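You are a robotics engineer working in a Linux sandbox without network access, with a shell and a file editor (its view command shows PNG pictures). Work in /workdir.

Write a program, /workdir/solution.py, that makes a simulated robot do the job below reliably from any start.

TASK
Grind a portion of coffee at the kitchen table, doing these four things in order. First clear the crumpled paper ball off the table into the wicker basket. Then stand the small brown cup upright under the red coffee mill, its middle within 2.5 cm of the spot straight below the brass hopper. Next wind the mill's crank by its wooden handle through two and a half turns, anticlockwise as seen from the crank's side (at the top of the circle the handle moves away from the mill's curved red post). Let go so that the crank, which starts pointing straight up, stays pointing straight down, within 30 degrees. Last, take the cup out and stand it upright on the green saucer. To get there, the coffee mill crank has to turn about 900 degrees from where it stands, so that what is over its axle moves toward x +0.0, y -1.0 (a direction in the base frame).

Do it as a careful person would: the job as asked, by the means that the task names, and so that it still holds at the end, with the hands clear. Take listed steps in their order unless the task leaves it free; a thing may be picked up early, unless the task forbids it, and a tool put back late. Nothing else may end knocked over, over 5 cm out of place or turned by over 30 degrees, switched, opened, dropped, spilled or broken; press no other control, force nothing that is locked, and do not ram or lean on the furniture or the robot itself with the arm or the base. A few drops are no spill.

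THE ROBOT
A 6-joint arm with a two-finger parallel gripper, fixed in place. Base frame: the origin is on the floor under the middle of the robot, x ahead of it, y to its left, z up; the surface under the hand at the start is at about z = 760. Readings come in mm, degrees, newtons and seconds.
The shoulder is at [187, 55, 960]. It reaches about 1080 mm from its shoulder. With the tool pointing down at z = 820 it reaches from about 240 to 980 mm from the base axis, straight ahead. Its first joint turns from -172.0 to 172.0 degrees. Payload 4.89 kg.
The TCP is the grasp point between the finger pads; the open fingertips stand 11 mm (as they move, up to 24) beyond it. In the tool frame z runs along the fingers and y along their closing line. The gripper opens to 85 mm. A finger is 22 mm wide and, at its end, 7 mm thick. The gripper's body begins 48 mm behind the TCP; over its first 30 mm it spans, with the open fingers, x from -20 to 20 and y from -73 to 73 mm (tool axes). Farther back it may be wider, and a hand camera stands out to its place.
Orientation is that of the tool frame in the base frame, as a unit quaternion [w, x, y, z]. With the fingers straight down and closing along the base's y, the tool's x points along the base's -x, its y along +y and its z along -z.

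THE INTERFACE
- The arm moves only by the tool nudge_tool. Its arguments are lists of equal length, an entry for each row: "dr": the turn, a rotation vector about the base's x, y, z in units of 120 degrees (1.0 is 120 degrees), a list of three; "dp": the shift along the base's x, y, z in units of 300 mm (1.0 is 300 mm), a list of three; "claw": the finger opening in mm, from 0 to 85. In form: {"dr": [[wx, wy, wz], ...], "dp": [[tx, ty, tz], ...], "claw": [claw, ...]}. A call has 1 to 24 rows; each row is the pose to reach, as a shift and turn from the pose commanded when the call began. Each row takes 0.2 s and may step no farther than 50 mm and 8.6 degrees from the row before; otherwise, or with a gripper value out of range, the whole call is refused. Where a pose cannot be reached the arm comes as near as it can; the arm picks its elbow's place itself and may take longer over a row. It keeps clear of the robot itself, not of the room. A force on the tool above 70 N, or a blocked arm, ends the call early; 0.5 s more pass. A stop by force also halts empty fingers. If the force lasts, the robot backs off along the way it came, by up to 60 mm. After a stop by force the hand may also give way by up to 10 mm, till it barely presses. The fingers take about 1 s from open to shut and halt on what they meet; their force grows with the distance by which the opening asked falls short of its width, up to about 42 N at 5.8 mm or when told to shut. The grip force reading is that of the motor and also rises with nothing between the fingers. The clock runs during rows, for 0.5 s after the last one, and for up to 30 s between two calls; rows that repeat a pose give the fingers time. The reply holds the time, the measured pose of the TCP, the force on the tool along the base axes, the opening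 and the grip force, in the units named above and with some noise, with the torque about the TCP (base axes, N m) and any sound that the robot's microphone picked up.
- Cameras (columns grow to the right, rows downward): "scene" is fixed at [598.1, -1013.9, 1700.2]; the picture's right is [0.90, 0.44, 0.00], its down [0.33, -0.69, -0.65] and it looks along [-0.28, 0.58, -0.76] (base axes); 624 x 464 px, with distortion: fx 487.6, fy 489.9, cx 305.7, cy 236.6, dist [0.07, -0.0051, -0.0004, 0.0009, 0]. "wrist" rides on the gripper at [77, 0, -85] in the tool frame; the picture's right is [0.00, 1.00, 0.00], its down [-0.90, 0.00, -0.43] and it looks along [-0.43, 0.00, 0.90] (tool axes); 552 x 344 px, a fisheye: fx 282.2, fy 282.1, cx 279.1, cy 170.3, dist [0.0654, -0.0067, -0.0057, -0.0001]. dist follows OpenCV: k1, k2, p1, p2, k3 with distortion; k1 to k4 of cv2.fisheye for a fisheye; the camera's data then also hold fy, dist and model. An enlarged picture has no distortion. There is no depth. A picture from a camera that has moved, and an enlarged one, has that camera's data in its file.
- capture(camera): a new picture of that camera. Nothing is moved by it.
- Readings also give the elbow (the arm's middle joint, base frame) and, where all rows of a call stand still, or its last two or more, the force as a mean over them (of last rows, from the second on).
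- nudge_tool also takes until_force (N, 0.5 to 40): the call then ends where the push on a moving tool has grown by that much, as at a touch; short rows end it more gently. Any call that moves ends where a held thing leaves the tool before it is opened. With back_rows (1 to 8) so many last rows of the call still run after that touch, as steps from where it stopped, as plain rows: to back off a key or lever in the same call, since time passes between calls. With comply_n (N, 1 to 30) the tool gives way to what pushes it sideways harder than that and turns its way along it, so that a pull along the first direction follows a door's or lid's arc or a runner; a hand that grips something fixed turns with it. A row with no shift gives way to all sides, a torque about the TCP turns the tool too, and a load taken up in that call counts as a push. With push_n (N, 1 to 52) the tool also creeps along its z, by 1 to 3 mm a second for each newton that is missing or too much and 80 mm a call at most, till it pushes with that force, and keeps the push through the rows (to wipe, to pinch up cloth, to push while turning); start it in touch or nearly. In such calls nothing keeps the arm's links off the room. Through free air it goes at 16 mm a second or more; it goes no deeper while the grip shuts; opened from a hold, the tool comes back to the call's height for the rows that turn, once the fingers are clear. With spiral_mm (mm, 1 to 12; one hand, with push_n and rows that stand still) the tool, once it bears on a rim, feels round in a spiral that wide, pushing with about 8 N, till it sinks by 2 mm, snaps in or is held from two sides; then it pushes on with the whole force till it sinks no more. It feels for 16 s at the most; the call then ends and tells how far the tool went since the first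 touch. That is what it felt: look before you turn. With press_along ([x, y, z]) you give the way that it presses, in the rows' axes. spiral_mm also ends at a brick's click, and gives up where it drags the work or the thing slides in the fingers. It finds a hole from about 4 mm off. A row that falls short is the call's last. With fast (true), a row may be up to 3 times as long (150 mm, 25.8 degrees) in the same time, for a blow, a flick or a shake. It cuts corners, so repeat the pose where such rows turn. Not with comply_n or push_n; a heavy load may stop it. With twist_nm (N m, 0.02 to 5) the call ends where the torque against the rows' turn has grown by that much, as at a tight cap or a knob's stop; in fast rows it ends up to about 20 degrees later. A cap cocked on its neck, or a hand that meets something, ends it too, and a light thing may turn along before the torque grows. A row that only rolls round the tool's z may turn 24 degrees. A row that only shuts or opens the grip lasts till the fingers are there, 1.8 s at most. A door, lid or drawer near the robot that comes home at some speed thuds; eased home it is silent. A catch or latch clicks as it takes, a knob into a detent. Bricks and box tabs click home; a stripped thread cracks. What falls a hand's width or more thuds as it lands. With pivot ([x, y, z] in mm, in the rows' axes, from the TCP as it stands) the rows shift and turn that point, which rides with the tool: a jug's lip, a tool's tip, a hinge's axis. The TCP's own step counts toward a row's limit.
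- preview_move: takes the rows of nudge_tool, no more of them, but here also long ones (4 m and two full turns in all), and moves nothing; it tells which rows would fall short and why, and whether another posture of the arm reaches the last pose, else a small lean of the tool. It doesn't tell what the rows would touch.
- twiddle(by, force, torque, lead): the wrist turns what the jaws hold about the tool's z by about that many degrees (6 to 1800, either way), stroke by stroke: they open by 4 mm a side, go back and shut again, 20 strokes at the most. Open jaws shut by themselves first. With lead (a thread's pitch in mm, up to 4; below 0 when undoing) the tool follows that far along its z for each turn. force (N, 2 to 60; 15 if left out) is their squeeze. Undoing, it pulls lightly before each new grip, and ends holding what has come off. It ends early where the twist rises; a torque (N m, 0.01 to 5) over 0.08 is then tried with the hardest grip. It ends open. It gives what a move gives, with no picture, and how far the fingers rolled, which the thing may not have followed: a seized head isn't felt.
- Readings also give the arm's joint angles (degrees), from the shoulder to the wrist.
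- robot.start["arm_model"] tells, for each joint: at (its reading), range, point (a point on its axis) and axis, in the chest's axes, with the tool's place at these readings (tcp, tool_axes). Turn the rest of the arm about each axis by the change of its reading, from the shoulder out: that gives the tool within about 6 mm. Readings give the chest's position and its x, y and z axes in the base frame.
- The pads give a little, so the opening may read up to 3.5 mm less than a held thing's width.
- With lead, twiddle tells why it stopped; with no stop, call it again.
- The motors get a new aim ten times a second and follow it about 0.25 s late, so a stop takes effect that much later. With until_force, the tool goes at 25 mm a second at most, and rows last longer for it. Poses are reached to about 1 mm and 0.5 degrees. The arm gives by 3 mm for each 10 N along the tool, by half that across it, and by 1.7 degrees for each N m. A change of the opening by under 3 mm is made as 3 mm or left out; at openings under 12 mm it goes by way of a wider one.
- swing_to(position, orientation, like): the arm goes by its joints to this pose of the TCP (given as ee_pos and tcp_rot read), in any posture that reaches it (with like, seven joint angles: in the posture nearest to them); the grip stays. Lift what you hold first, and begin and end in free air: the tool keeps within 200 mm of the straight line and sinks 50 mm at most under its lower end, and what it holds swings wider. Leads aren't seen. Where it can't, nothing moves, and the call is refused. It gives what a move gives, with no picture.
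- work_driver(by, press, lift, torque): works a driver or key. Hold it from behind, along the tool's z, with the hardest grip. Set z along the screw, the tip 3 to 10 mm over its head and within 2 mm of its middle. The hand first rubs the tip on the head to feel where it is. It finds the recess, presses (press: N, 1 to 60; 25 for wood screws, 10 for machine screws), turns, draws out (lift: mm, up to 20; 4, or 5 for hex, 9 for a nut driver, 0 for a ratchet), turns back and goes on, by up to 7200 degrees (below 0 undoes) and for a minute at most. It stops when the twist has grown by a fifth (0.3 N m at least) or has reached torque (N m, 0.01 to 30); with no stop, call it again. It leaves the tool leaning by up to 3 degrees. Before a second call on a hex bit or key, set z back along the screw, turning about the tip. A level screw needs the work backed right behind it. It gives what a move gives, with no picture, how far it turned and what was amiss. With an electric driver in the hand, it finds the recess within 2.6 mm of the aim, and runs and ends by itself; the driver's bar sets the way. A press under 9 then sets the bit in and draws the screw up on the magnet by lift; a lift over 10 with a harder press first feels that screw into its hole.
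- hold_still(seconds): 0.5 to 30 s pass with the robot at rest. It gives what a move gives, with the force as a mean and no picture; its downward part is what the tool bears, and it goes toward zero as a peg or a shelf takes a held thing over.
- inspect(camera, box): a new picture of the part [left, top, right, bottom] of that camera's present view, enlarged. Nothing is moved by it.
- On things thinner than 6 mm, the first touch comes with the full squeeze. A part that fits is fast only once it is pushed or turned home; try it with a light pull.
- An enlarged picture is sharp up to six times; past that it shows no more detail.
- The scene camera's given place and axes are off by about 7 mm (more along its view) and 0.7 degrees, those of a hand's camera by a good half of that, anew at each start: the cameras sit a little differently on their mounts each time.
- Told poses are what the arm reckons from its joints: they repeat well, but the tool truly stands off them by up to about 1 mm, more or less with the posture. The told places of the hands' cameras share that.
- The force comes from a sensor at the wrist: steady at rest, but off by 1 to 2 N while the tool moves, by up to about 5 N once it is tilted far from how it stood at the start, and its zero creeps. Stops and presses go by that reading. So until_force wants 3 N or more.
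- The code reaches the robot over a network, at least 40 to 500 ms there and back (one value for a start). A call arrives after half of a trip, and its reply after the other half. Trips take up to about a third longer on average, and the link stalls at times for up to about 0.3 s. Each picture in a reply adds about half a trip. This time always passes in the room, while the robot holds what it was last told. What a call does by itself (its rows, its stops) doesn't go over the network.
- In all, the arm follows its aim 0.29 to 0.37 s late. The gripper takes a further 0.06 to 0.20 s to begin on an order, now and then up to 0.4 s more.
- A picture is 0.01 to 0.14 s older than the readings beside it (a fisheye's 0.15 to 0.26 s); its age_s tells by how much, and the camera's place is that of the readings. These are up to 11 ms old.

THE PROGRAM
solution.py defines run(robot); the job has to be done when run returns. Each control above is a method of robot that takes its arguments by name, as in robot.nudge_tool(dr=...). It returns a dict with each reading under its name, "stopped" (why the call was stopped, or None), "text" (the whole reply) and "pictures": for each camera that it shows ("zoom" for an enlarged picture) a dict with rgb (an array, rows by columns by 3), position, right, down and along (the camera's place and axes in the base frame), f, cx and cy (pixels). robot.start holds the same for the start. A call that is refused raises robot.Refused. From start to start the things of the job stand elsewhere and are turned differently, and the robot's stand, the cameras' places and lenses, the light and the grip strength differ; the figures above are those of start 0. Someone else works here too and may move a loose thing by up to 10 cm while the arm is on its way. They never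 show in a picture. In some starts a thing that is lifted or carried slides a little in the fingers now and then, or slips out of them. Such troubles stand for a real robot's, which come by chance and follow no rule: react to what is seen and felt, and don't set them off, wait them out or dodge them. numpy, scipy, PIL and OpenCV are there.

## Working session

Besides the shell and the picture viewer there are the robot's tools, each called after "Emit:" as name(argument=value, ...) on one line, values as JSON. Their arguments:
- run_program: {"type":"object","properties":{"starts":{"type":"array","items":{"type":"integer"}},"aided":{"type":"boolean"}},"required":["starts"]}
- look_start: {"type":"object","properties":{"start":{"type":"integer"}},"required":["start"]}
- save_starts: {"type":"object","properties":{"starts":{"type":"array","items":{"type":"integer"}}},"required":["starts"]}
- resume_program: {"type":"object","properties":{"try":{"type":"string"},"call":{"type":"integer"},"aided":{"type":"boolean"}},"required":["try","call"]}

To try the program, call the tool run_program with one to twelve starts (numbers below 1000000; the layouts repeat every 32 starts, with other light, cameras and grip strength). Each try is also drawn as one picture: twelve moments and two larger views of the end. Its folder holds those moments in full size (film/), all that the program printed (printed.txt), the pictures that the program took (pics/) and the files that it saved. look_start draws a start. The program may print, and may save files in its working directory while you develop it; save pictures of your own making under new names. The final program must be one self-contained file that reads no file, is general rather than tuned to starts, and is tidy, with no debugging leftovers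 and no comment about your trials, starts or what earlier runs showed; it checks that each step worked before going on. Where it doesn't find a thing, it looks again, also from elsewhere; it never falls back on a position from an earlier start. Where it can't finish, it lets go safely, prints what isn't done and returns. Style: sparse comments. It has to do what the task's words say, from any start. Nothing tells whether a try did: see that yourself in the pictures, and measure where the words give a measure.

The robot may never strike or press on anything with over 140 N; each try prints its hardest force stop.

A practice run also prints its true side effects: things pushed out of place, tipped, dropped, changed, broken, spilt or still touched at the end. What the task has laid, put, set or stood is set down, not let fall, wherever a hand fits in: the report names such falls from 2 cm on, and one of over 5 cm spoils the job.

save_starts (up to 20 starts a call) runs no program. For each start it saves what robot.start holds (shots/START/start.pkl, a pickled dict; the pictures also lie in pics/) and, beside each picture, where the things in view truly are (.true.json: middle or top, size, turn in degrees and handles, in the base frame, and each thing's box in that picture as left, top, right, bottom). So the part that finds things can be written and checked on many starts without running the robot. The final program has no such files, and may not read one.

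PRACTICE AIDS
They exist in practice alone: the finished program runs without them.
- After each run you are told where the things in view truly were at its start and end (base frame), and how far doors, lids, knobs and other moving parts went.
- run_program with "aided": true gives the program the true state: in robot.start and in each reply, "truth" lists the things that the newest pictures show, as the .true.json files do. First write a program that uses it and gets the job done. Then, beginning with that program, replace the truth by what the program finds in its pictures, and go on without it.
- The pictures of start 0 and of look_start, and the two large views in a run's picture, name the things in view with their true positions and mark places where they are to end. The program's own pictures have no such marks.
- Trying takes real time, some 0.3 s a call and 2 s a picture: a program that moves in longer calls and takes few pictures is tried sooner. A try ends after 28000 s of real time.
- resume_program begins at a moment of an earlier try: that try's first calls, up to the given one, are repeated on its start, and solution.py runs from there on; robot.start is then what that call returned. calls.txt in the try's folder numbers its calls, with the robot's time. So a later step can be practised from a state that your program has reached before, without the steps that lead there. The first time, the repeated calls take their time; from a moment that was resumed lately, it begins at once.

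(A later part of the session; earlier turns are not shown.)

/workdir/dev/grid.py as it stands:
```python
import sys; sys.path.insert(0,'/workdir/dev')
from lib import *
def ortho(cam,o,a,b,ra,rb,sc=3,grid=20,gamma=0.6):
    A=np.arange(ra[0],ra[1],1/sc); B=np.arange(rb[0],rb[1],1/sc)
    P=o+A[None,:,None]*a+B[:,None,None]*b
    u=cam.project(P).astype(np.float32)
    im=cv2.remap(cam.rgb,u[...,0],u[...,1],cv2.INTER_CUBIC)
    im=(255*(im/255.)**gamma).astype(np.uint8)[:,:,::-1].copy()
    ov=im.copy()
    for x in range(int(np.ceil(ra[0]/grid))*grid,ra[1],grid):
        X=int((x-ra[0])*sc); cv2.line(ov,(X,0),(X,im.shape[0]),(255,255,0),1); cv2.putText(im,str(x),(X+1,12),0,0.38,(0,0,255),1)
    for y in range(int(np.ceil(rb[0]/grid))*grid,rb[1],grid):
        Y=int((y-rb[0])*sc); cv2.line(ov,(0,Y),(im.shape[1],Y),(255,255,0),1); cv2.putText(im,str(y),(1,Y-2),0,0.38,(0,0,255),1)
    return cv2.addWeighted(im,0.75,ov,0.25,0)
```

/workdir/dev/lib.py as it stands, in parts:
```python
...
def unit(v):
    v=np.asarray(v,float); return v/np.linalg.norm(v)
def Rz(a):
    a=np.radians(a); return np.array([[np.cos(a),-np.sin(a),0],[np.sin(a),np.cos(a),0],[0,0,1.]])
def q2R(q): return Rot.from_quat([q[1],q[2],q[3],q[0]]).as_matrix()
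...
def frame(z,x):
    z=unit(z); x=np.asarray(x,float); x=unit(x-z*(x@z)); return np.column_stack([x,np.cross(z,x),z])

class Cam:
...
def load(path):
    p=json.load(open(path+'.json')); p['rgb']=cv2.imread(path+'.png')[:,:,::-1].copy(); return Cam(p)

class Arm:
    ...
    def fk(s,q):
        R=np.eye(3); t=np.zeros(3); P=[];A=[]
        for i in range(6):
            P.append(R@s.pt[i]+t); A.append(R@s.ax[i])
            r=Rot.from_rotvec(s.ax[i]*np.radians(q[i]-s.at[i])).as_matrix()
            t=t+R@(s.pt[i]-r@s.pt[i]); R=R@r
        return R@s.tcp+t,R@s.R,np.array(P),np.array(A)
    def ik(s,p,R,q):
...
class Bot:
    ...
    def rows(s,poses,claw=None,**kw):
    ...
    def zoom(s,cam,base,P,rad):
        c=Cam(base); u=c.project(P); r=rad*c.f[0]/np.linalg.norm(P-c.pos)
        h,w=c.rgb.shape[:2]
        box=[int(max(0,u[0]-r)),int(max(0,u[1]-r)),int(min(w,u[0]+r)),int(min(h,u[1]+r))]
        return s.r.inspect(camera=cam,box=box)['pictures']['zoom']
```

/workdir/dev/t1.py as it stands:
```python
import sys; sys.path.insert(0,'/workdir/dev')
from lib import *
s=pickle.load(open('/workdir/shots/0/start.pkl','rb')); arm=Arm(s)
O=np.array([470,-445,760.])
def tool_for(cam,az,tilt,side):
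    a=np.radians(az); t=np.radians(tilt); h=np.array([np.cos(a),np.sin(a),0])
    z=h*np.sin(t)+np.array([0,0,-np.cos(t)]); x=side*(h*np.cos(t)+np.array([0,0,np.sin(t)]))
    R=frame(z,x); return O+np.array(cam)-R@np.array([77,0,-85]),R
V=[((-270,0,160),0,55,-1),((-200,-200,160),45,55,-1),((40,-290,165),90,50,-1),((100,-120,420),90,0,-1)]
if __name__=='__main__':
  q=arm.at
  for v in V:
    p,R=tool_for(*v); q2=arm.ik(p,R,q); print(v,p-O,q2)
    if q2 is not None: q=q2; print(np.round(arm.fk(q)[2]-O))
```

View /workdir/view/a.png

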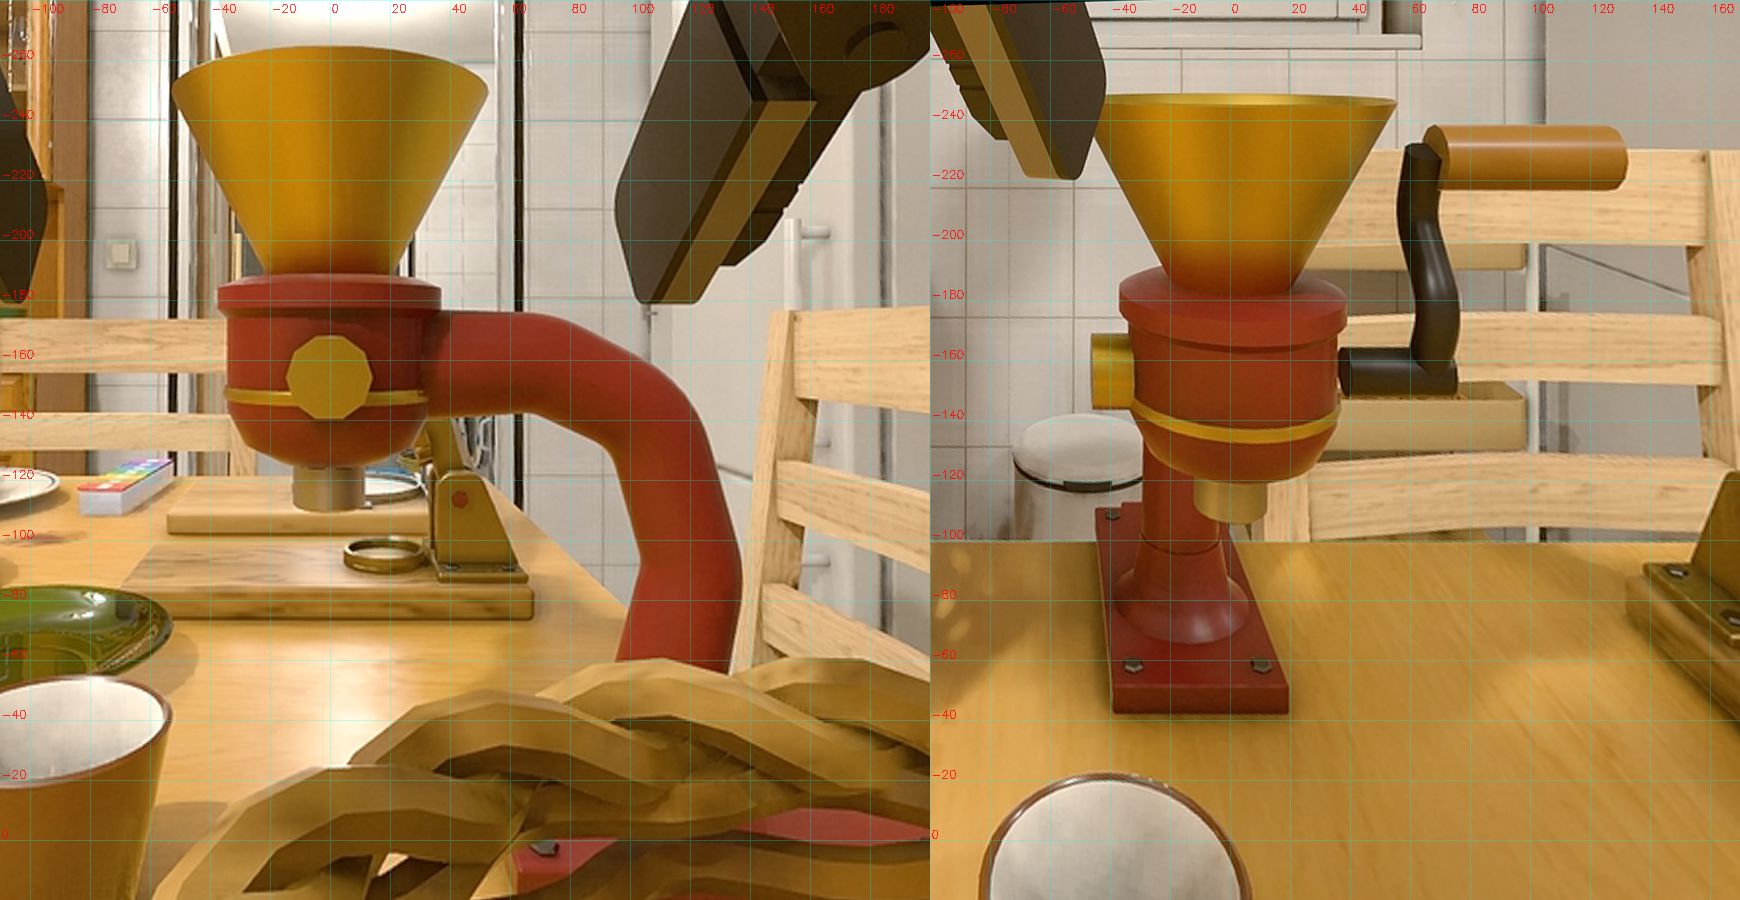

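View /workdir/view/b.png

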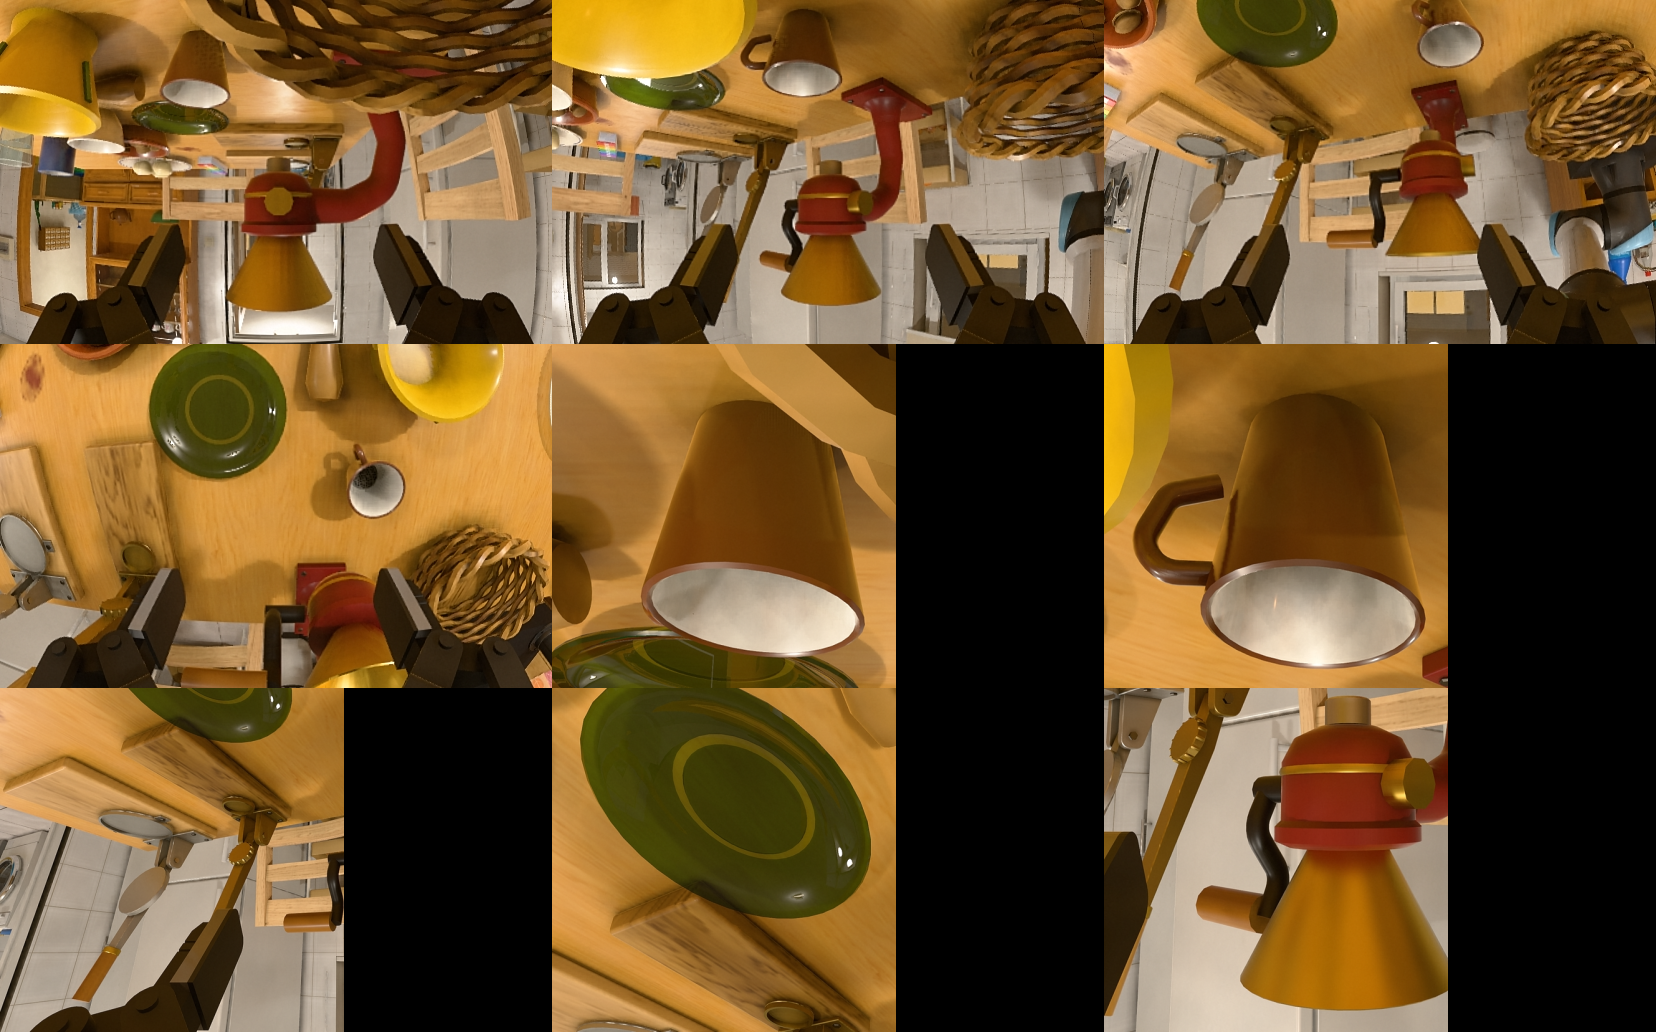

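```bash
cd /workdir; cat >> dev/lib.py <<'E'

UP=np.array([0,0,1.])
def hdir(a):
    a=np.radians(a); return np.array([np.cos(a),np.sin(a),0.])
def lean(az,tilt,side=-1):
    """tool whose body leans toward azimuth az; side=-1: camera on the lower (outer) side"""
    t=np.radians(tilt); h=hdir(az)
    return frame(-h*np.sin(t)-UP*np.cos(t), side*(-h*np.cos(t)+UP*np.sin(t)))
def aik(p,R):
    z=R[:,2]; W=p-242*z-np.array([60,0,960.]); rho=np.hypot(W[0],W[1])
    j1=np.arctan2(W[1],W[0])-np.arcsin(134/rho); a=np.array([np.cos(j1),np.sin(j1),0]); l=np.cross(UP,a)
    e=unit(np.cross(z,l)); V=W-100*e; u,v=V@a,V[2]
    c=(u*u+v*v-425**2-392**2)/(2*425*392)
    if abs(c)>1: return None
    j3=np.arccos(c); j2=np.arctan2(u,v)-np.arctan2(392*np.sin(j3),425+392*np.cos(j3))
    j4=j2+j3+np.arctan2(e[2],e@a)
    j5=np.arccos(z@l)
    x=R[:,0]; j6=np.arctan2(np.cross(-e,x)@z,-e@x)
    return np.degrees([j1,j2,j3,j4,j5,j6])
E
python3 - <<'E'
import sys; sys.path.insert(0,'/workdir/dev')
from lib import *
from t1 import *
for v in V[:2]+V[3:]:
    p,R=tool_for(*v); print(np.round(aik(p,R),1),np.round(arm.ik(p,R,aik(p,R)),1))
print(aik(np.array([399.6,-619.8,1100.3]),q2R([0.104, -0.207, 0.869, -0.438])),'[-75.7  13.9 108.2 175.   80.1 -97.6]')
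for i in (0,1,5,18):
    s=pickle.load(open(f'shots/{i}/start.pkl','rb')); print(np.round(aik(np.array(s['ee_pos']),q2R(s['tcp_rot'])),1),s['joint angles'],s['arm_model']['range'])
E
cat > solution.py <<'E'
import sys; sys.path.insert(0,'/workdir/dev')
from lib import *
def run(robot):
    b=Bot(robot); sc=robot.start['pictures']['scene']; c=Cam(sc)
    T={t['name']:t for t in robot.start['truth']}
    O=np.array(T['spot under the coffee mill']['top']); yaw=T['spot under the coffee mill']['yaw']; M=Rz(yaw)
    W=lambda *p:O+M@np.array(p,float)
    def go(p,R=None,**k):
        r=b.go(p,R,**k); b.p,b.R=b.mp.copy(),b.mR.copy()
        print(np.round(M.T@(b.mp-O),1),b.q,r['force'],r['ft_torque'],r['width']); return r
    P=W(-150,-50,380); v=unit(P-c.pos); right=unit(np.cross(v,[0,0,1])); down=np.cross(v,right)
    go(W(-100,0,430)); go(P,frame(down,v)); go(P)
    n=b.zoom('scene',sc,b.mp-b.mR[:,2]*70,125); pickle.dump((n,b.mp,b.mR,b.q),open('box.pkl','wb'))
    go(W(-150,-60,400),lean(yaw+150,0))
    go(W(-120,-60,300),lean(yaw+185,60)); go(W(-100,-40,60))
    print('table'); go(W(-100,-40,10),until_force=4,step=5); go(W(-100,-40,60))
    for az in (180,200,220):
        print('mill',az)
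        h=hdir(az)
        go(W(*(h*70+[0,0,60])),lean(yaw+az,52)); go(W(*(h*40+[0,0,38])))
        go(W(*(h*-30+[0,0,38])),until_force=4,step=5)
        go(W(*(h*70+[0,0,45])))
    go(W(-110,-90,120)); go(W(-110,-90,380))
E
```

```text
[-100.3    8.1  128.1  121.9   36.3 -107.5] [-100.3    8.1  128.1  121.9   36.3 -107.5]
[ -88.7   39.8   71.7   66.8   53.7 -149. ] [ -88.7   39.8   71.6   66.8   53.7 -149. ]
[ -54.7   28.2   61.4   89.6   90.  -144.7] [ -54.7   28.3   61.4   89.6   90.  -144.7]
[-75.6959094   13.87148149 108.17853933 174.88649155  80.02018747
 -97.52534876] [-75.7  13.9 108.2 175.   80.1 -97.6]
[-66.7  -6.8  89.5  82.7  90.  -66.7] [-66.6, -6.8, 0.0, 89.4, 82.7, 90.0, -66.6] [[-170.0, 170.0], [-95.0, 112.0], [0.0, 0.0], [2.0, 164.0], [-66.0, 273.0], [-170.0, 170.0], [-175.0, 175.0]]
[24.1 -6.5 97.1 90.7 90.  24.2] [24.1, -6.5, 0.0, 97.2, 90.7, 90.0, 24.2] [[-170.0, 170.0], [-95.0, 112.0], [0.0, 0.0], [2.0, 164.0], [-66.0, 273.0], [-170.0, 170.0], [-175.0, 175.0]]
[45.7  7.2 79.7 86.9 90.  45.7] [45.7, 7.2, 0.0, 79.6, 86.8, 90.0, 45.7] [[-170.0, 170.0], [-95.0, 112.0], [0.0, 0.0], [2.0, 164.0], [-66.0, 273.0], [-170.0, 170.0], [-175.0, 175.0]]
[-107.1   -8.5   89.2   80.7   89.9 -107.1] [-107.1, -8.5, 0.0, 89.2, 80.7, 89.9, -107.1] [[-170.0, 170.0], [-95.0, 112.0], [0.0, 0.0], [2.0, 164.0], [-66.0, 273.0], [-170.0, 170.0], [-175.0, 175.0]]
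```

Emit:
run_program(starts=[28], aided=true)

```text
start 28: the program ran to its end; ended at 38 s after 23 calls; force stops 0; side effects: none; picture: runs/007_start28/film.png
truly, at the start (base frame, mm): paper ball middle [824.0, -31.0, 778.0], turned 36.0 degrees; wicker basket middle [526.0, -187.0, 812.0], turned -73.0 degrees; coffee cup middle [467.0, 20.0, 789.0], turned 26.0 degrees; spot under the coffee mill top [595.0, 220.0, 760.0], turned 90.0 degrees; coffee mill crank middle [595.0, 300.0, 963.0], turned to 0.0 degrees (shut 0.0, open 360.0); glass saucer middle [750.0, 350.0, 771.0], turned 90.0 degrees; nutcracker lever middle [560.0, 480.0, 950.0], turned to 0.0 degrees (shut 0.0, open 76.0)
truly, at the end (base frame, mm): paper ball middle [824.0, -31.0, 778.0], turned 36.0 degrees; wicker basket middle [526.0, -187.0, 812.0], turned -73.0 degrees; coffee cup middle [467.0, 20.0, 789.0], turned 26.0 degrees; spot under the coffee mill top [595.0, 220.0, 760.0], turned 90.0 degrees; coffee mill crank middle [595.0, 300.0, 963.0], turned to 0.0 degrees (shut 0.0, open 360.0); glass saucer middle [750.0, 350.0, 771.0], turned 90.0 degrees; mortar middle [820.0, 130.0, 804.0], turned 90.0 degrees; pestle middle [845.0, 234.0, 776.0], turned 90.0 degrees; nutcracker lever middle [560.0, 480.0, 950.0], turned to 0.0 degrees (shut 0.0, open 76.0)
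truly, parts that move: coffee mill crank turns from 0 (shut) to 360 (open) degrees: 0 at the start, 0 to 0 on the way, 0 at the end; nutcracker lever turns from 0 (shut) to 76 (open) degrees: 0 at the start, 0 to 0 on the way, 0 at the end
, -0.14, -0.11] 85.1
[-99.5 -39.2  60. ] [ -21.4   36.5  103.5  102.1   39.1 -134.8] [-0.9, -1.2, -1.8] [0.28, -0.12, -0.1] 85.1
table
STOP stopped in row 8: the force on the tool changed by as much as was asked; the commanded pose now lies on the row's line, as far along as the tool got
[-100.1  -39.9   32.8] [ -21.4   39.3  103.8  105.8   39.2 -134.3] [-1.2, -1.4, -1.8] [0.29, -0.13, -0.11] 85.1
[-99.5 -39.5  59.7] [ -21.4   36.4  103.6  102.6   39.1 -134.4] [-1.2, -1.1, -2.8] [0.41, -0.11, -0.12] 85.1
mill 180
[-70.5  -0.1  60.3] [ -18.9   29.2  116.4  122.5   41.7 -119.6] [-0.8, -1.0, -1.6] [0.23, -0.12, -0.07] 85.1
[-39.5  -0.5  38.1] [ -15.6   32.5  117.2  130.    40.5 -115.1] [-1.0, -1.2, -1.6] [0.26, -0.15, -0.08] 85.1
STOP stopped in row 10: the force on the tool changed by as much as was asked; the commanded pose now lies on the row's line, as far along as the tool got
[-1.  -0.  37.8] [ -11.6   33.5  117.7  136.    39.  -109.1] [-1.2, -1.2, -1.9] [0.25, -0.16, -0.12] 85.1
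[-70.    0.2  44.9] [ -18.9   31.2  116.7  124.8   41.5 -119.7] [-0.7, -0.4, -1.8] [0.2, -0.1, -0.05] 85.1
mill 200
[-65.1 -23.6  59.8] [ -14.6   35.9   98.8   99.1   49.7 -137.8] [-0.7, -1.5, -1.7] [0.27, -0.08, -0.12] 85.1
[-37.9 -14.4  38.1] [ -12.3   37.3  101.3  104.4   48.5 -135.4] [-0.4, -1.0, -1.5] [0.2, -0.01, -0.03] 85.1
STOP stopped in row 10: the force on the tool changed by as much as was asked; the commanded pose now lies on the row's line, as far along as the tool got
[-1.  -0.4 37.8] [  -9.1   36.5  103.9  108.5   46.5 -131.9] [0.1, -2.1, -2.3] [0.35, 0.01, -0.06] 85.1
[-66.6 -24.1  45.4] [ -14.7   37.4   98.9  100.5   49.8 -138. ] [-0.3, -0.9, -1.5] [0.2, -0.02, -0.06] 85.1
mill 220
[-52.9 -44.5  60.2] [  -9.3   44.3   80.7   80.9   59.2 -152.2] [0.5, -0.6, -1.5] [0.15, 0.09, 0.0] 85.1
[-31.1 -26.3  38. ] [  -7.7   44.2   85.1   86.    58.1 -150.8] [0.5, -1.1, -0.8] [0.09, 0.02, 0.01] 85.1
STOP stopped in row 10: the force on the tool changed by as much as was asked; the commanded pose now lies on the row's line, as far along as the tool got
[-0.6 -0.3 37.8] [  -5.3   41.9   90.1   89.5   56.3 -148.9] [0.8, -0.9, -1.4] [0.14, 0.1, 0.01] 85.1
[-53.9 -45.2  44.8] [  -9.3   45.6   81.    82.5   59.1 -152.2] [-0.1, -0.1, -1.2] [0.07, 0.03, 0.01] 85.1
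[-110.4  -90.3  120.1] [ -13.1   46.    67.1   67.7   61.8 -155.2] [0.8, -0.1, -1.2] [0.05, 0.09, 0.07] 85.1
[-109.4  -89.4  380.1] [ -13.    41.6   36.2   32.4   61.8 -155.1] [0.1, -0.4, -1.9] [0.16, 0.1, -0.02] 85.1
```

```bash
cd /workdir; python3 - <<'E'
import sys; sys.path.insert(0,'/workdir/dev')
from grid import *
n,p,R,q=pickle.load(open('runs/007_start28/box.pkl','rb'))
cv2.imwrite('view/a.png',ortho(Cam(n),p,R[:,1],R[:,2],(-100,120),(-190,40)))
E
cat > solution.py <<'E'
import sys; sys.path.insert(0,'/workdir/dev')
from lib import *
def run(robot):
    b=Bot(robot); sc=robot.start['pictures']['scene']; c=Cam(sc)
    T={t['name']:t for t in robot.start['truth']}
    O=np.array(T['spot under the coffee mill']['top']); yaw=T['spot under the coffee mill']['yaw']; M=Rz(yaw)
    W=lambda *p:O+M@np.array(p,float)
    def rep(r):
        T={t['name']:t for t in r['truth']}
        cup=T.get('coffee cup')
        print(np.round(M.T@(b.mp-O),1),np.round(M.T@r['force'],1),np.round(M.T@r['ft_torque'],2),r['width'],r['grasp_force'],T.get('coffee mill crank',{}).get('now'),cup and (np.round(M.T@(cup['centre']-O),1),cup['yaw'],cup['tilt']), r.get('sound'))
    def go(p,R=None,**k):
        r=b.go(p,R,**k); rep(r); return r
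    cup=T['coffee cup']; C=np.array(cup['centre']); C[2]=760
    az=cup['yaw']+180; h=hdir(az); print('az',az-yaw)
    az=yaw+230; h=hdir(az)
    R=lean(az,53)
    go(W(-150,-50,400),lean(yaw+190,10)); go(C+h*60+[0,0,150],R); go(C+h*13+[0,0,38]-R[:,2]*55)
    robot.capture(camera='wrist')
    go(C+h*13+[0,0,38],step=12)
    robot.capture(camera='wrist')
    go(b.p,claw=0); go(b.p); robot.capture(camera='wrist')
    go(b.p+[0,0,15],step=5);  robot.capture(camera='wrist'); b.zoom('scene',sc,C+[0,0,50],100)
    az=yaw+200; h=hdir(az); R=lean(az,53)
    go(O+h*70+[0,0,53],R,step=20); go(O+h*18+[0,0,44],step=12); 
    go(O+h*18+[0,0,33],step=3,until_force=3.5); robot.capture(camera='wrist');b.zoom('scene',sc,O+[0,0,80],130)
    go(b.p,claw=85); go(b.p-R[:,2]*70,step=15); robot.capture(camera='wrist')
    go(b.p+h*40+[0,0,60]); go(b.p+[0,0,220])
    R=lean(yaw,0)
    go(W(112,0,340),lean(yaw+270,0)); go(W(112,0,340),R,claw=50);robot.capture(camera='wrist')
    go(W(112,0,224),step=20); go(b.p,claw=0);go(b.p);robot.capture(camera='wrist')
    for k in range(20):
        a=np.radians(45*k+np.arange(1,5)*45/4)
        r=b.rows([(W(112,-71*np.sin(t),153+71*np.cos(t)),R) for t in a]); rep(r)
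        if k in(1,3,5,7):robot.capture(camera='wrist')
        if r['stopped']: break
    go(b.p,claw=50); go(b.p); robot.capture(camera='wrist');go(b.p+[0,0,45]); go(W(120,0,300)); robot.capture(camera='wrist');b.zoom('scene',sc,O+[0,0,80],130)
E
```

```text
(no output)
```

Emit:
run_program(starts=[11], aided=true)

```text
start 11: the program ran to its end; ended at 52 s after 43 calls; force stops 1, the hardest at 82 N; side effects: mill crank is still touched; picture: runs/008_start11/film.png
truly, at the start (base frame, mm): paper ball middle [928.0, -5.0, 778.0], turned -59.0 degrees; wicker basket middle [507.0, -130.0, 812.0], turned -91.0 degrees; coffee cup middle [634.0, 90.0, 789.0], turned 81.0 degrees; spot under the coffee mill top [595.0, 220.0, 760.0], turned 90.0 degrees; coffee mill crank middle [595.0, 300.0, 963.0], turned to 0.0 degrees (shut 0.0, open 360.0); glass saucer middle [750.0, 350.0, 771.0], turned 90.0 degrees; nutcracker lever middle [560.0, 480.0, 950.0], turned to 0.0 degrees (shut 0.0, open 76.0)
truly, at the end (base frame, mm): paper ball middle [928.0, -5.0, 778.0], turned -59.0 degrees; wicker basket middle [507.0, -130.0, 812.0], turned -91.0 degrees; coffee cup middle [604.0, 219.0, 789.0], turned 46.0 degrees; spot under the coffee mill top [595.0, 220.0, 760.0], turned 90.0 degrees; coffee mill crank middle [599.0, 300.0, 867.0], turned to 175.2 degrees (shut 0.0, open 360.0); glass saucer middle [750.0, 350.0, 771.0], turned 90.0 degrees; nutcracker middle [597.0, 480.0, 801.0], turned 90.0 degrees; nutcracker lever middle [560.0, 480.0, 950.0], turned to 0.0 degrees (shut 0.0, open 76.0); pestle middle [845.0, 234.0, 776.0], turned 90.0 degrees; walnut middle [876.0, 448.0, 782.0], turned -36.0 degrees; walnut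 middle [856.0, 491.0, 780.0], turned -107.0 degrees; sugar bowl middle [900.0, 345.0, 791.0], turned 90.0 degrees; mortar middle [820.0, 130.0, 804.0], turned 90.0 degrees; clay dish middle [900.0, 480.0, 778.0], turned 90.0 degrees; walnut middle [924.0, 448.0, 781.0], turned 36.0 degrees; walnut middle [900.0, 520.0, 781.0], turned -180.0 degrees
truly, parts that move: coffee mill crank turns from 0 (shut) to 360 (open) degrees: 0 at the start, 0 to 175.2 on the way, 175.2 at the end; nutcracker lever turns from 0 (shut) to 76 (open) degrees: 0 at the start, 0 to 0 on the way, 0 at the end; pastry press lever turns from 0 (shut) to 76 (open) degrees: 0 at the start, 0 to 0 on the way, 0 at the end
  43.4] [ 0.4 -0.3 -3.8] [ 0.05 -0.22 -0.1 ] 58.8 37.8 0.0 (array([-1., -9., 35.]), 46.0, 0) None
STOP stopped in row 4: the force on the tool changed by as much as was asked; the commanded pose now lies on the row's line, as far along as the tool got
[-16.9  -6.5  37.8] [ 1.  -0.5 -2.6] [ 0.05 -0.15 -0.03] 58.8 37.3 0.0 (array([-1., -9., 29.]), 46.0, 0) None
[-16.9  -6.5  37.8] [ 1.1 -0.1 -2.6] [ 0.02 -0.16 -0.08] 84.8 0.1 0.0 (array([-1., -9., 29.]), 46.0, 0) None
[-69.8 -25.7  79.9] [ 1.1  0.  -3.3] [ 0.05 -0.21 -0.11] 84.8 0.1 0.0 (array([-1., -9., 29.]), 46.0, 0) None
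[-107.7  -38.6  140.3] [ 1.2 -0.8 -3.5] [ 0.13 -0.23 -0.03] 84.8 0.0 0.0 (array([-1., -9., 29.]), 46.0, 0) None
[-106.4  -38.3  360.3] [ 0.5  0.  -3.5] [ 0.05 -0.3  -0.13] 84.8 0.1 0.0 (array([-1., -9., 29.]), 46.0, 0) None
[112.3   0.6 340.2] [-0.7 -0.  -0.3] [-0.01 -0.11  0.01] 84.8 0.1 0.0 (array([-1., -9., 29.]), 46.0, 0) None
[112.2   0.6 340.4] [-0.1 -0.  -0.7] [-0.01 -0.02  0.  ] 49.9 0.1 0.0 (array([-1., -9., 29.]), 46.0, 0) None
[113.9   0.4 228.7] [ 4.7 -2.2  9.4] [ 0.11 -0.23  0.03] 55.9 6.5 0.7 (array([-1., -9., 29.]), 46.0, 0) None
[115.8   1.  228. ] [8.1 0.6 9.8] [0.07 0.23 0.29] 52.5 17.9 0.8 (array([-1., -9., 29.]), 46.0, 0) None
[115.8   1.  228. ] [7.8 0.5 9.9] [0.06 0.15 0.29] 52.5 17.8 0.8 (array([-1., -9., 29.]), 46.0, 0) None
[118.5 -44.2 212.9] [ 9.4 -2.1 10.7] [ 0.18 -0.25  0.66] 49.9 15.4 36.4 (array([-1., -9., 29.]), 46.0, 0) None
[119.6 -73.6 165.4] [ 13.2 -29.4  11.7] [0.2  0.28 1.28] 49.7 13.0 80.2 (array([-1., -9., 29.]), 46.0, 0) None
[121.8 -43.6 108.4] [21.1 -2.6  1.1] [ 0.05 -0.01  0.1 ] 39.5 16.6 138.5 (array([-1., -9., 29.]), 46.0, 0) None
[124.   -3.5  92.4] [ 30.7 -37.1   5.9] [ 2.05 -0.11  1.56] 34.3 20.7 174.3 (array([-1., -9., 29.]), 46.0, 0) None
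STOP stopped in row 3: the force on the tool passed its limit at 82 N (the readings are from after the stop); the commanded pose is now the measured one
[124.9  -0.8  93. ] [  1.7 -14.1  -6.6] [ 0.9  -0.22  0.7 ] 33.5 20.2 174.9 (array([-1., -9., 29.]), 46.0, 0) None
[131.2  -0.8  91.9] [17.8 -4.1 -5.4] [ 0.18 -0.14  0.44] 52.5 0.0 175.2 (array([-1., -9., 29.]), 46.0, 0) None
[131.1  -0.8  91.9] [17.7 -4.4 -5.6] [ 0.24 -0.13  0.44] 52.5 0.1 175.2 (array([-1., -9., 29.]), 46.0, 0) None
[131.1  -0.8  91.9] [17.7 -4.  -5.5] [ 0.19 -0.14  0.45] 52.5 0.1 175.2 (array([-1., -9., 29.]), 46.0, 0) None
[131.1  -0.8  91.9] [17.7 -4.  -5.5] [ 0.18 -0.15  0.44] 52.5 0.0 175.2 (array([-1., -9., 29.]), 46.0, 0) None
```

View /workdir/view/a.png

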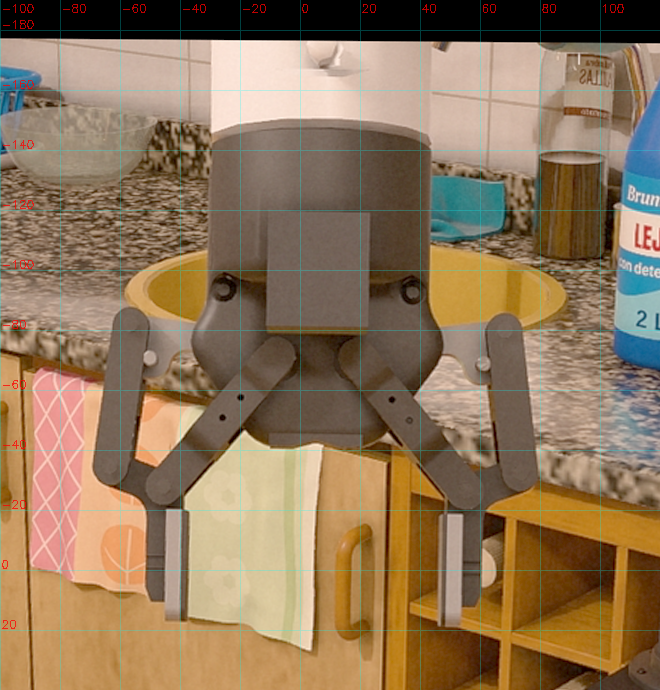

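```bash
cd /workdir; head -14 runs/008_start11/printed.txt; cat > dev/sheet.py <<'E'
import sys,glob,cv2,numpy as np,os
d=sys.argv[1]; fs=sorted(glob.glob(d+'/pics/*.png'))
if len(sys.argv)>2:
    a,b=int(sys.argv[2]),int(sys.argv[3]); fs=[f for f in fs if a<=int(os.path.basename(f)[:3])<=b]
W,H=(440,290) if len(fs)<=16 else (360,240); C=4 if len(fs)<=16 else 5
def fit(f):
    im=cv2.imread(f); o=np.zeros((H,W,3),np.uint8); s=min(H/im.shape[0],W/im.shape[1]); r=cv2.resize(im,None,fx=s,fy=s,interpolation=cv2.INTER_AREA)[:H,:W]; o[:r.shape[0],:r.shape[1]]=r
    cv2.putText(o,os.path.basename(f)[:-4],(3,16),0,0.55,(255,0,0),2); return o
ims=[fit(f) for f in fs]
while len(ims)%C: ims.append(np.zeros((H,W,3),np.uint8))
cv2.imwrite('/workdir/view/s.jpg',np.vstack([np.hstack(ims[i:i+C]) for i in range(0,len(ims),C)]),[1,90])
E
python3 dev/sheet.py runs/008_start11 1 99
```

```text
az 171.0
[-149.5  -49.9  399.7] [ 0.4 -0.2 -0.9] [ 0.02  0.04 -0.02] 85.3 0.1 0.0 (array([-130.,  -39.,   29.]), 81.0, 0) None
[-168.7  -84.2  149.8] [ 0.2 -1.5 -4.4] [ 0.44 -0.29  0.03] 85.3 0.0 0.0 (array([-130.,  -39.,   29.]), 81.0, 0) None
[-166.9  -81.9   70.8] [-0.3 -1.3 -4.3] [ 0.41 -0.33 -0.03] 85.3 0.0 0.0 (array([-130.,  -39.,   29.]), 81.0, 0) None
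[-138.4  -48.8   37.7] [-0.5 -1.7 -3.9] [ 0.4  -0.31 -0.02] 85.3 0.1 0.0 (array([-130.,  -39.,   29.]), 81.0, 0) None
[-138.5  -48.8   38. ] [-0.4 -1.6 -3.9] [ 0.41 -0.31  0.  ] 58.8 37.6 0.0 (array([-124.,  -43.,   29.]), 76.0, 0) None
[-138.5  -48.8   38. ] [-0.2 -1.8 -4.4] [ 0.45 -0.34  0.01] 58.8 37.7 0.0 (array([-124.,  -43.,   29.]), 76.0, 0) None
[-138.6  -48.7   52.5] [-0.5 -0.8 -5.5] [ 0.38 -0.33 -0.08] 58.8 38.0 0.0 (array([-124.,  -43.,   44.]), 76.0, 0) None
[-66.4 -23.5  53.4] [ 0.7  0.  -3.9] [ 0.01 -0.21 -0.12] 58.8 37.7 0.0 (array([-51., -26.,  45.]), 46.0, 0) None
[-16.8  -6.3  43.4] [ 0.4 -0.3 -3.8] [ 0.05 -0.22 -0.1 ] 58.8 37.8 0.0 (array([-1., -9., 35.]), 46.0, 0) None
STOP stopped in row 4: the force on the tool changed by as much as was asked; the commanded pose now lies on the row's line, as far along as the tool got
[-16.9  -6.5  37.8] [ 1.  -0.5 -2.6] [ 0.05 -0.15 -0.03] 58.8 37.3 0.0 (array([-1., -9., 29.]), 46.0, 0) None
[-16.9  -6.5  37.8] [ 1.1 -0.1 -2.6] [ 0.02 -0.16 -0.08] 84.8 0.1 0.0 (array([-1., -9., 29.]), 46.0, 0) None
[-69.8 -25.7  79.9] [ 1.1  0.  -3.3] [ 0.05 -0.21 -0.11] 84.8 0.1 0.0 (array([-1., -9., 29.]), 46.0, 0) None
```

View /workdir/view/s.jpg

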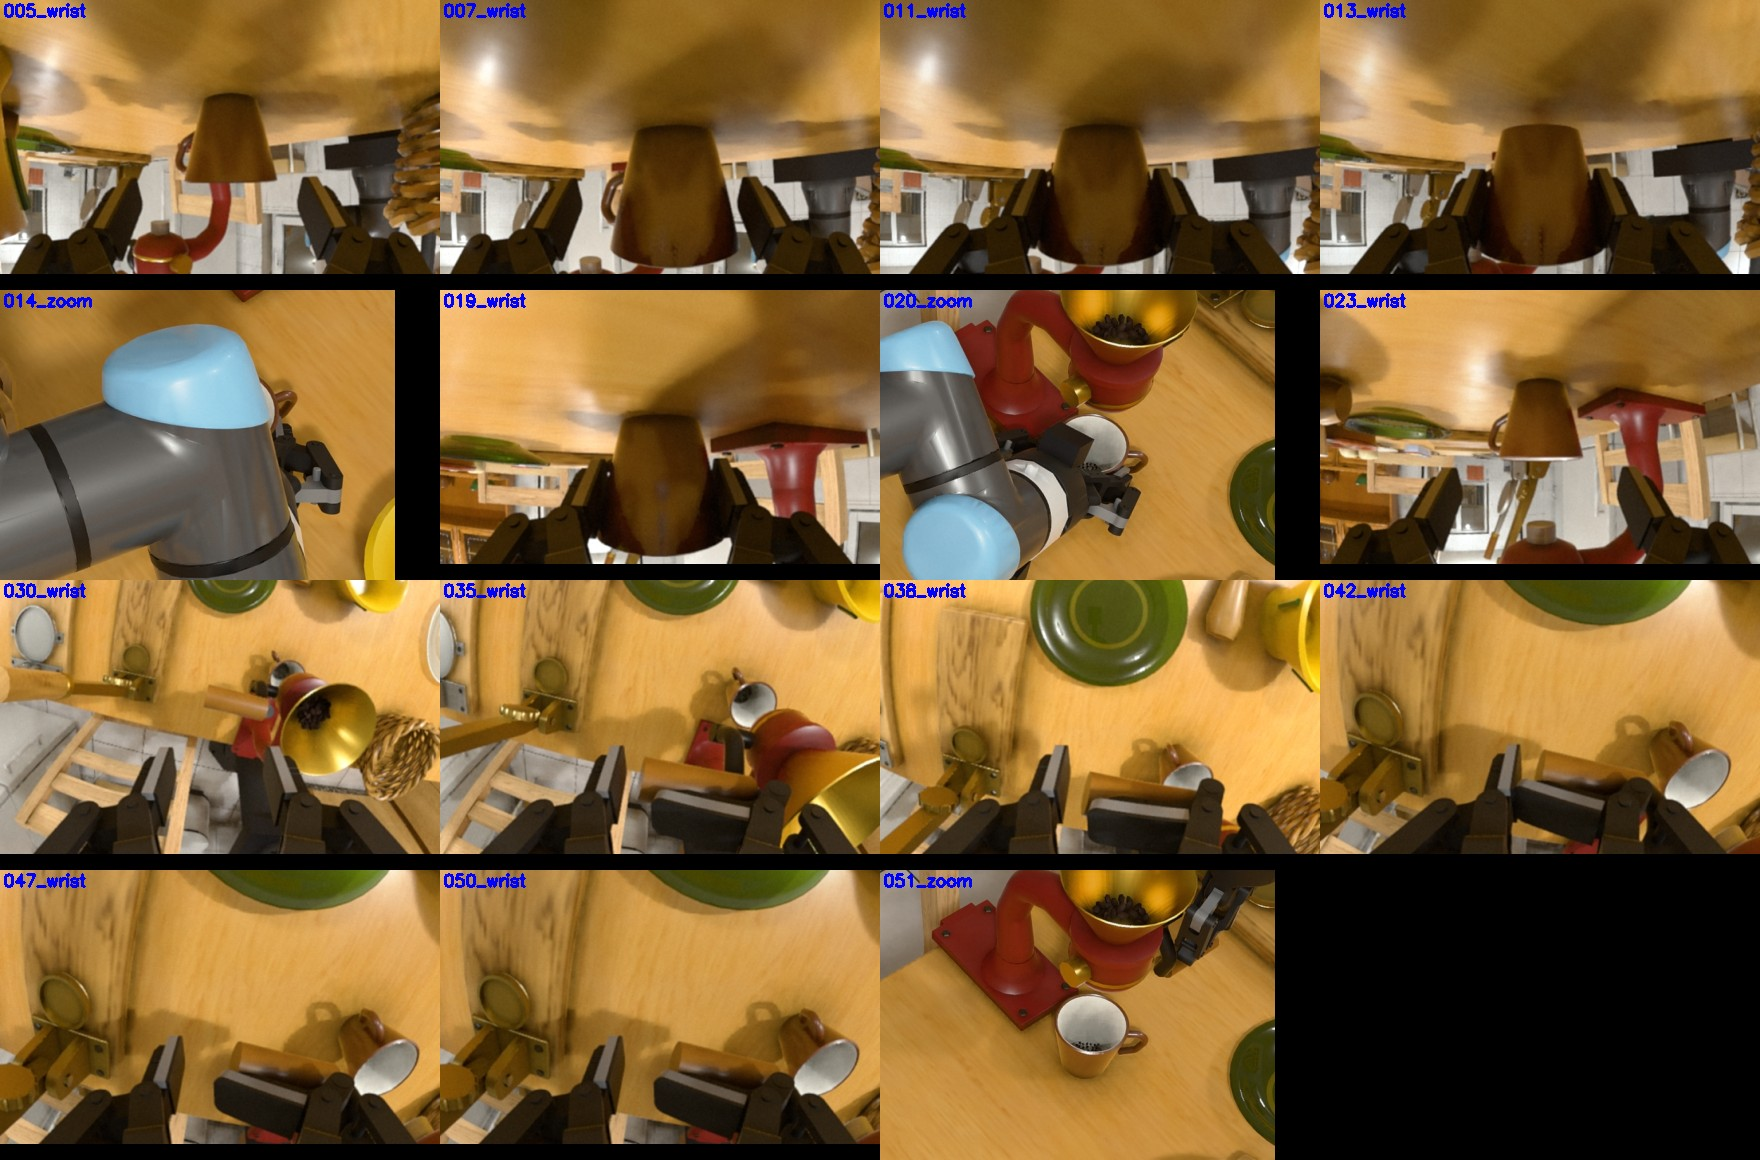

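```bash
cd /workdir; cat > solution.py <<'E'
import sys; sys.path.insert(0,'/workdir/dev')
from lib import *
def run(robot):
    b=Bot(robot); sc=robot.start['pictures']['scene']; c=Cam(sc); arm=Arm(robot.start)
    T={t['name']:t for t in robot.start['truth']}
    O=np.array(T['spot under the coffee mill']['top']); yaw=T['spot under the coffee mill']['yaw']; M=Rz(yaw)
    W=lambda *p:O+M@np.array(p,float)
    def rep(r):
        T={t['name']:t for t in r['truth']}
        print(np.round(M.T@(b.mp-O),1),np.round(M.T@r['force'],1),np.round(M.T@r['ft_torque'],2),r['width'],r['grasp_force'],T.get('coffee mill crank',{}).get('now'),[k for k in r if 'sound' in k or 'heard' in k])
    def go(p,R=None,**k):
        r=b.go(p,R,**k); rep(r); return r
    R=lean(yaw,0)
    q1=aik(W(112,0,360),R); q0=b.q
    b.rows([arm.fk(q0+(q1-q0)*t)[:2] for t in np.linspace(0,1,25)[1:]])
    go(W(112,0,340),R,claw=50); print(b.q,q1)
    assert np.abs(b.mR-R).max()<0.03
    robot.capture(camera='wrist')
    go(W(112,0,221),step=20); go(b.p,claw=0);go(b.p);robot.capture(camera='wrist')
    for k in range(20):
        a=np.radians(45*k+np.arange(1,5)*45/4)
        r=b.rows([(W(112,-71*np.sin(t),150+71*np.cos(t)),R) for t in a]); rep(r)
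        if k in(1,3,5,7):robot.capture(camera='wrist')
        if r['stopped']: break
    print(r['text'])
    go(b.p,claw=50); go(b.p); robot.capture(camera='wrist');go(b.p+[0,0,45]); go(W(120,0,300)); robot.capture(camera='wrist');b.zoom('scene',sc,O+[0,0,80],130)
E
```

```text
(no output)
```

Emit:
run_program(starts=[11], aided=true)

```text
start 11: the program ran to its end; ended at 23 s after 20 calls; force stops 0; side effects: none; picture: runs/009_start11/film.png
truly, at the start (base frame, mm): paper ball middle [928.0, -5.0, 778.0], turned -59.0 degrees; wicker basket middle [507.0, -130.0, 812.0], turned -91.0 degrees; coffee cup middle [634.0, 90.0, 789.0], turned 81.0 degrees; spot under the coffee mill top [595.0, 220.0, 760.0], turned 90.0 degrees; coffee mill crank middle [595.0, 300.0, 963.0], turned to 0.0 degrees (shut 0.0, open 360.0); glass saucer middle [750.0, 350.0, 771.0], turned 90.0 degrees; nutcracker lever middle [560.0, 480.0, 950.0], turned to 0.0 degrees (shut 0.0, open 76.0)
truly, at the end (base frame, mm): paper ball middle [928.0, -5.0, 778.0], turned -59.0 degrees; wicker basket middle [507.0, -130.0, 812.0], turned -91.0 degrees; coffee cup middle [634.0, 90.0, 789.0], turned 81.0 degrees; spot under the coffee mill top [595.0, 220.0, 760.0], turned 90.0 degrees; coffee mill crank middle [631.0, 300.0, 882.0], turned to 132.1 degrees (shut 0.0, open 360.0); glass saucer middle [750.0, 350.0, 771.0], turned 90.0 degrees; nutcracker lever middle [560.0, 480.0, 950.0], turned to 0.0 degrees (shut 0.0, open 76.0); nutcracker middle [597.0, 480.0, 801.0], turned 90.0 degrees; pestle middle [845.0, 234.0, 776.0], turned 90.0 degrees; pastry press lever middle [536.0, 720.0, 943.0], turned to 0.0 degrees (shut 0.0, open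 76.0); mortar middle [820.0, 130.0, 804.0], turned 90.0 degrees; sugar bowl middle [900.0, 345.0, 791.0], turned 90.0 degrees; walnut middle [876.0, 448.0, 782.0], turned -36.0 degrees; walnut middle [856.0, 491.0, 780.0], turned -107.0 degrees; clay dish middle [900.0, 480.0, 778.0], turned 90.0 degrees; walnut middle [924.0, 448.0, 781.0], turned 36.0 degrees
truly, parts that move: coffee mill crank turns from 0 (shut) to 360 (open) degrees: 0 at the start, 0 to 132.2 on the way, 132.1 at the end; nutcracker lever turns from 0 (shut) to 76 (open) degrees: 0 at the start, 0 to 0 on the way, 0 at the end; pastry press lever turns from 0 (shut) to 76 (open) degrees: 0 at the start, 0 to 0 on the way, 0 at the end
[111.9   0.4 339.7] [-0.2 -0.  -0.6] [-0.02 -0.02  0.01] 50.4 0.0 0.0 []
[ 19.5  16.8  77.   94.   90.  109.7] [ 19.53448913  16.85745943  73.83498751  90.69244695  90.
 109.53448913]
[ 1.121e+02 -1.000e-01  2.212e+02] [ 0.1  0.4 -0.3] [-0.07  0.01  0.  ] 50.4 0.0 0.0 []
[112.1   0.  221.2] [0.2 0.7 0.9] [0.23 0.11 0.03] 21.3 37.7 0.2 []
[112.1   0.  221.2] [ 0.1  0.5 -0.5] [-0.28 -0.07 -0.05] 21.3 37.5 0.2 []
[112.2 -46.1 199. ] [-1.7 10.9 -0.1] [ 0.18 -0.02  0.07] 23.9 34.6 41.0 []
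[112.1 -69.4 150.4] [0.1 5.2 2.4] [-0.04  0.16  0.02] 20.8 28.8 76.3 []
[111.9 -60.5  97.4] [  6.8 -39.2  -4.5] [1.35 0.1  0.04] 19.5 28.9 114.7 []
STOP stopped in row 3: the held thing left the tool; the commanded pose is now the measured one
[110.9 -47.9  81.7] [ 1.7 -5.2 -1.8] [0.45 0.01 0.07] 18.7 28.9 132.2 []
t: 17.0
ee_pos: [642.9, 330.9, 841.7]
tcp_rot: [-0.019, 0.707, 0.707, -0.024]
force: [5.2, 1.7, -1.8]
ft_torque: [-0.01, 0.45, 0.07]
width: 18.7
grasp_force: 28.9
joint angles: [17.8, 35.1, 0.0, 88.6, 120.3, 89.3, 107.8]
elbow: [291.0, 81.0, 1307.9]
joints allow a turn about the tool's z of: [60.0, -280.0]
chest position: [0.0, 0.1, 960.0]
chest axes: [[1.0, 0.0001, -0.0003], [-0.0001, 1.0, -0.0001], [0.0003, 0.0001, 1.0]]
stopped in row 3: the held thing left the tool; the commanded pose is now the measured one
[110.9 -48.   81.8] [-0.1 -0.1 -0.8] [ 0.02 -0.01  0.  ] 49.9 0.0 132.1 []
[110.9 -48.   81.8] [-0.1 -0.2 -0.7] [ 0.03 -0.02  0.  ] 49.9 0.0 132.1 []
[110.8 -47.6 129.8] [-0.3 -0.  -1.7] [ 0.01 -0.03 -0.01] 49.9 0.1 132.1 []
[119.8   0.4 303.7] [ 0.  -0.2 -1. ] [0.03 0.01 0.  ] 49.9 0.0 132.1 []
```

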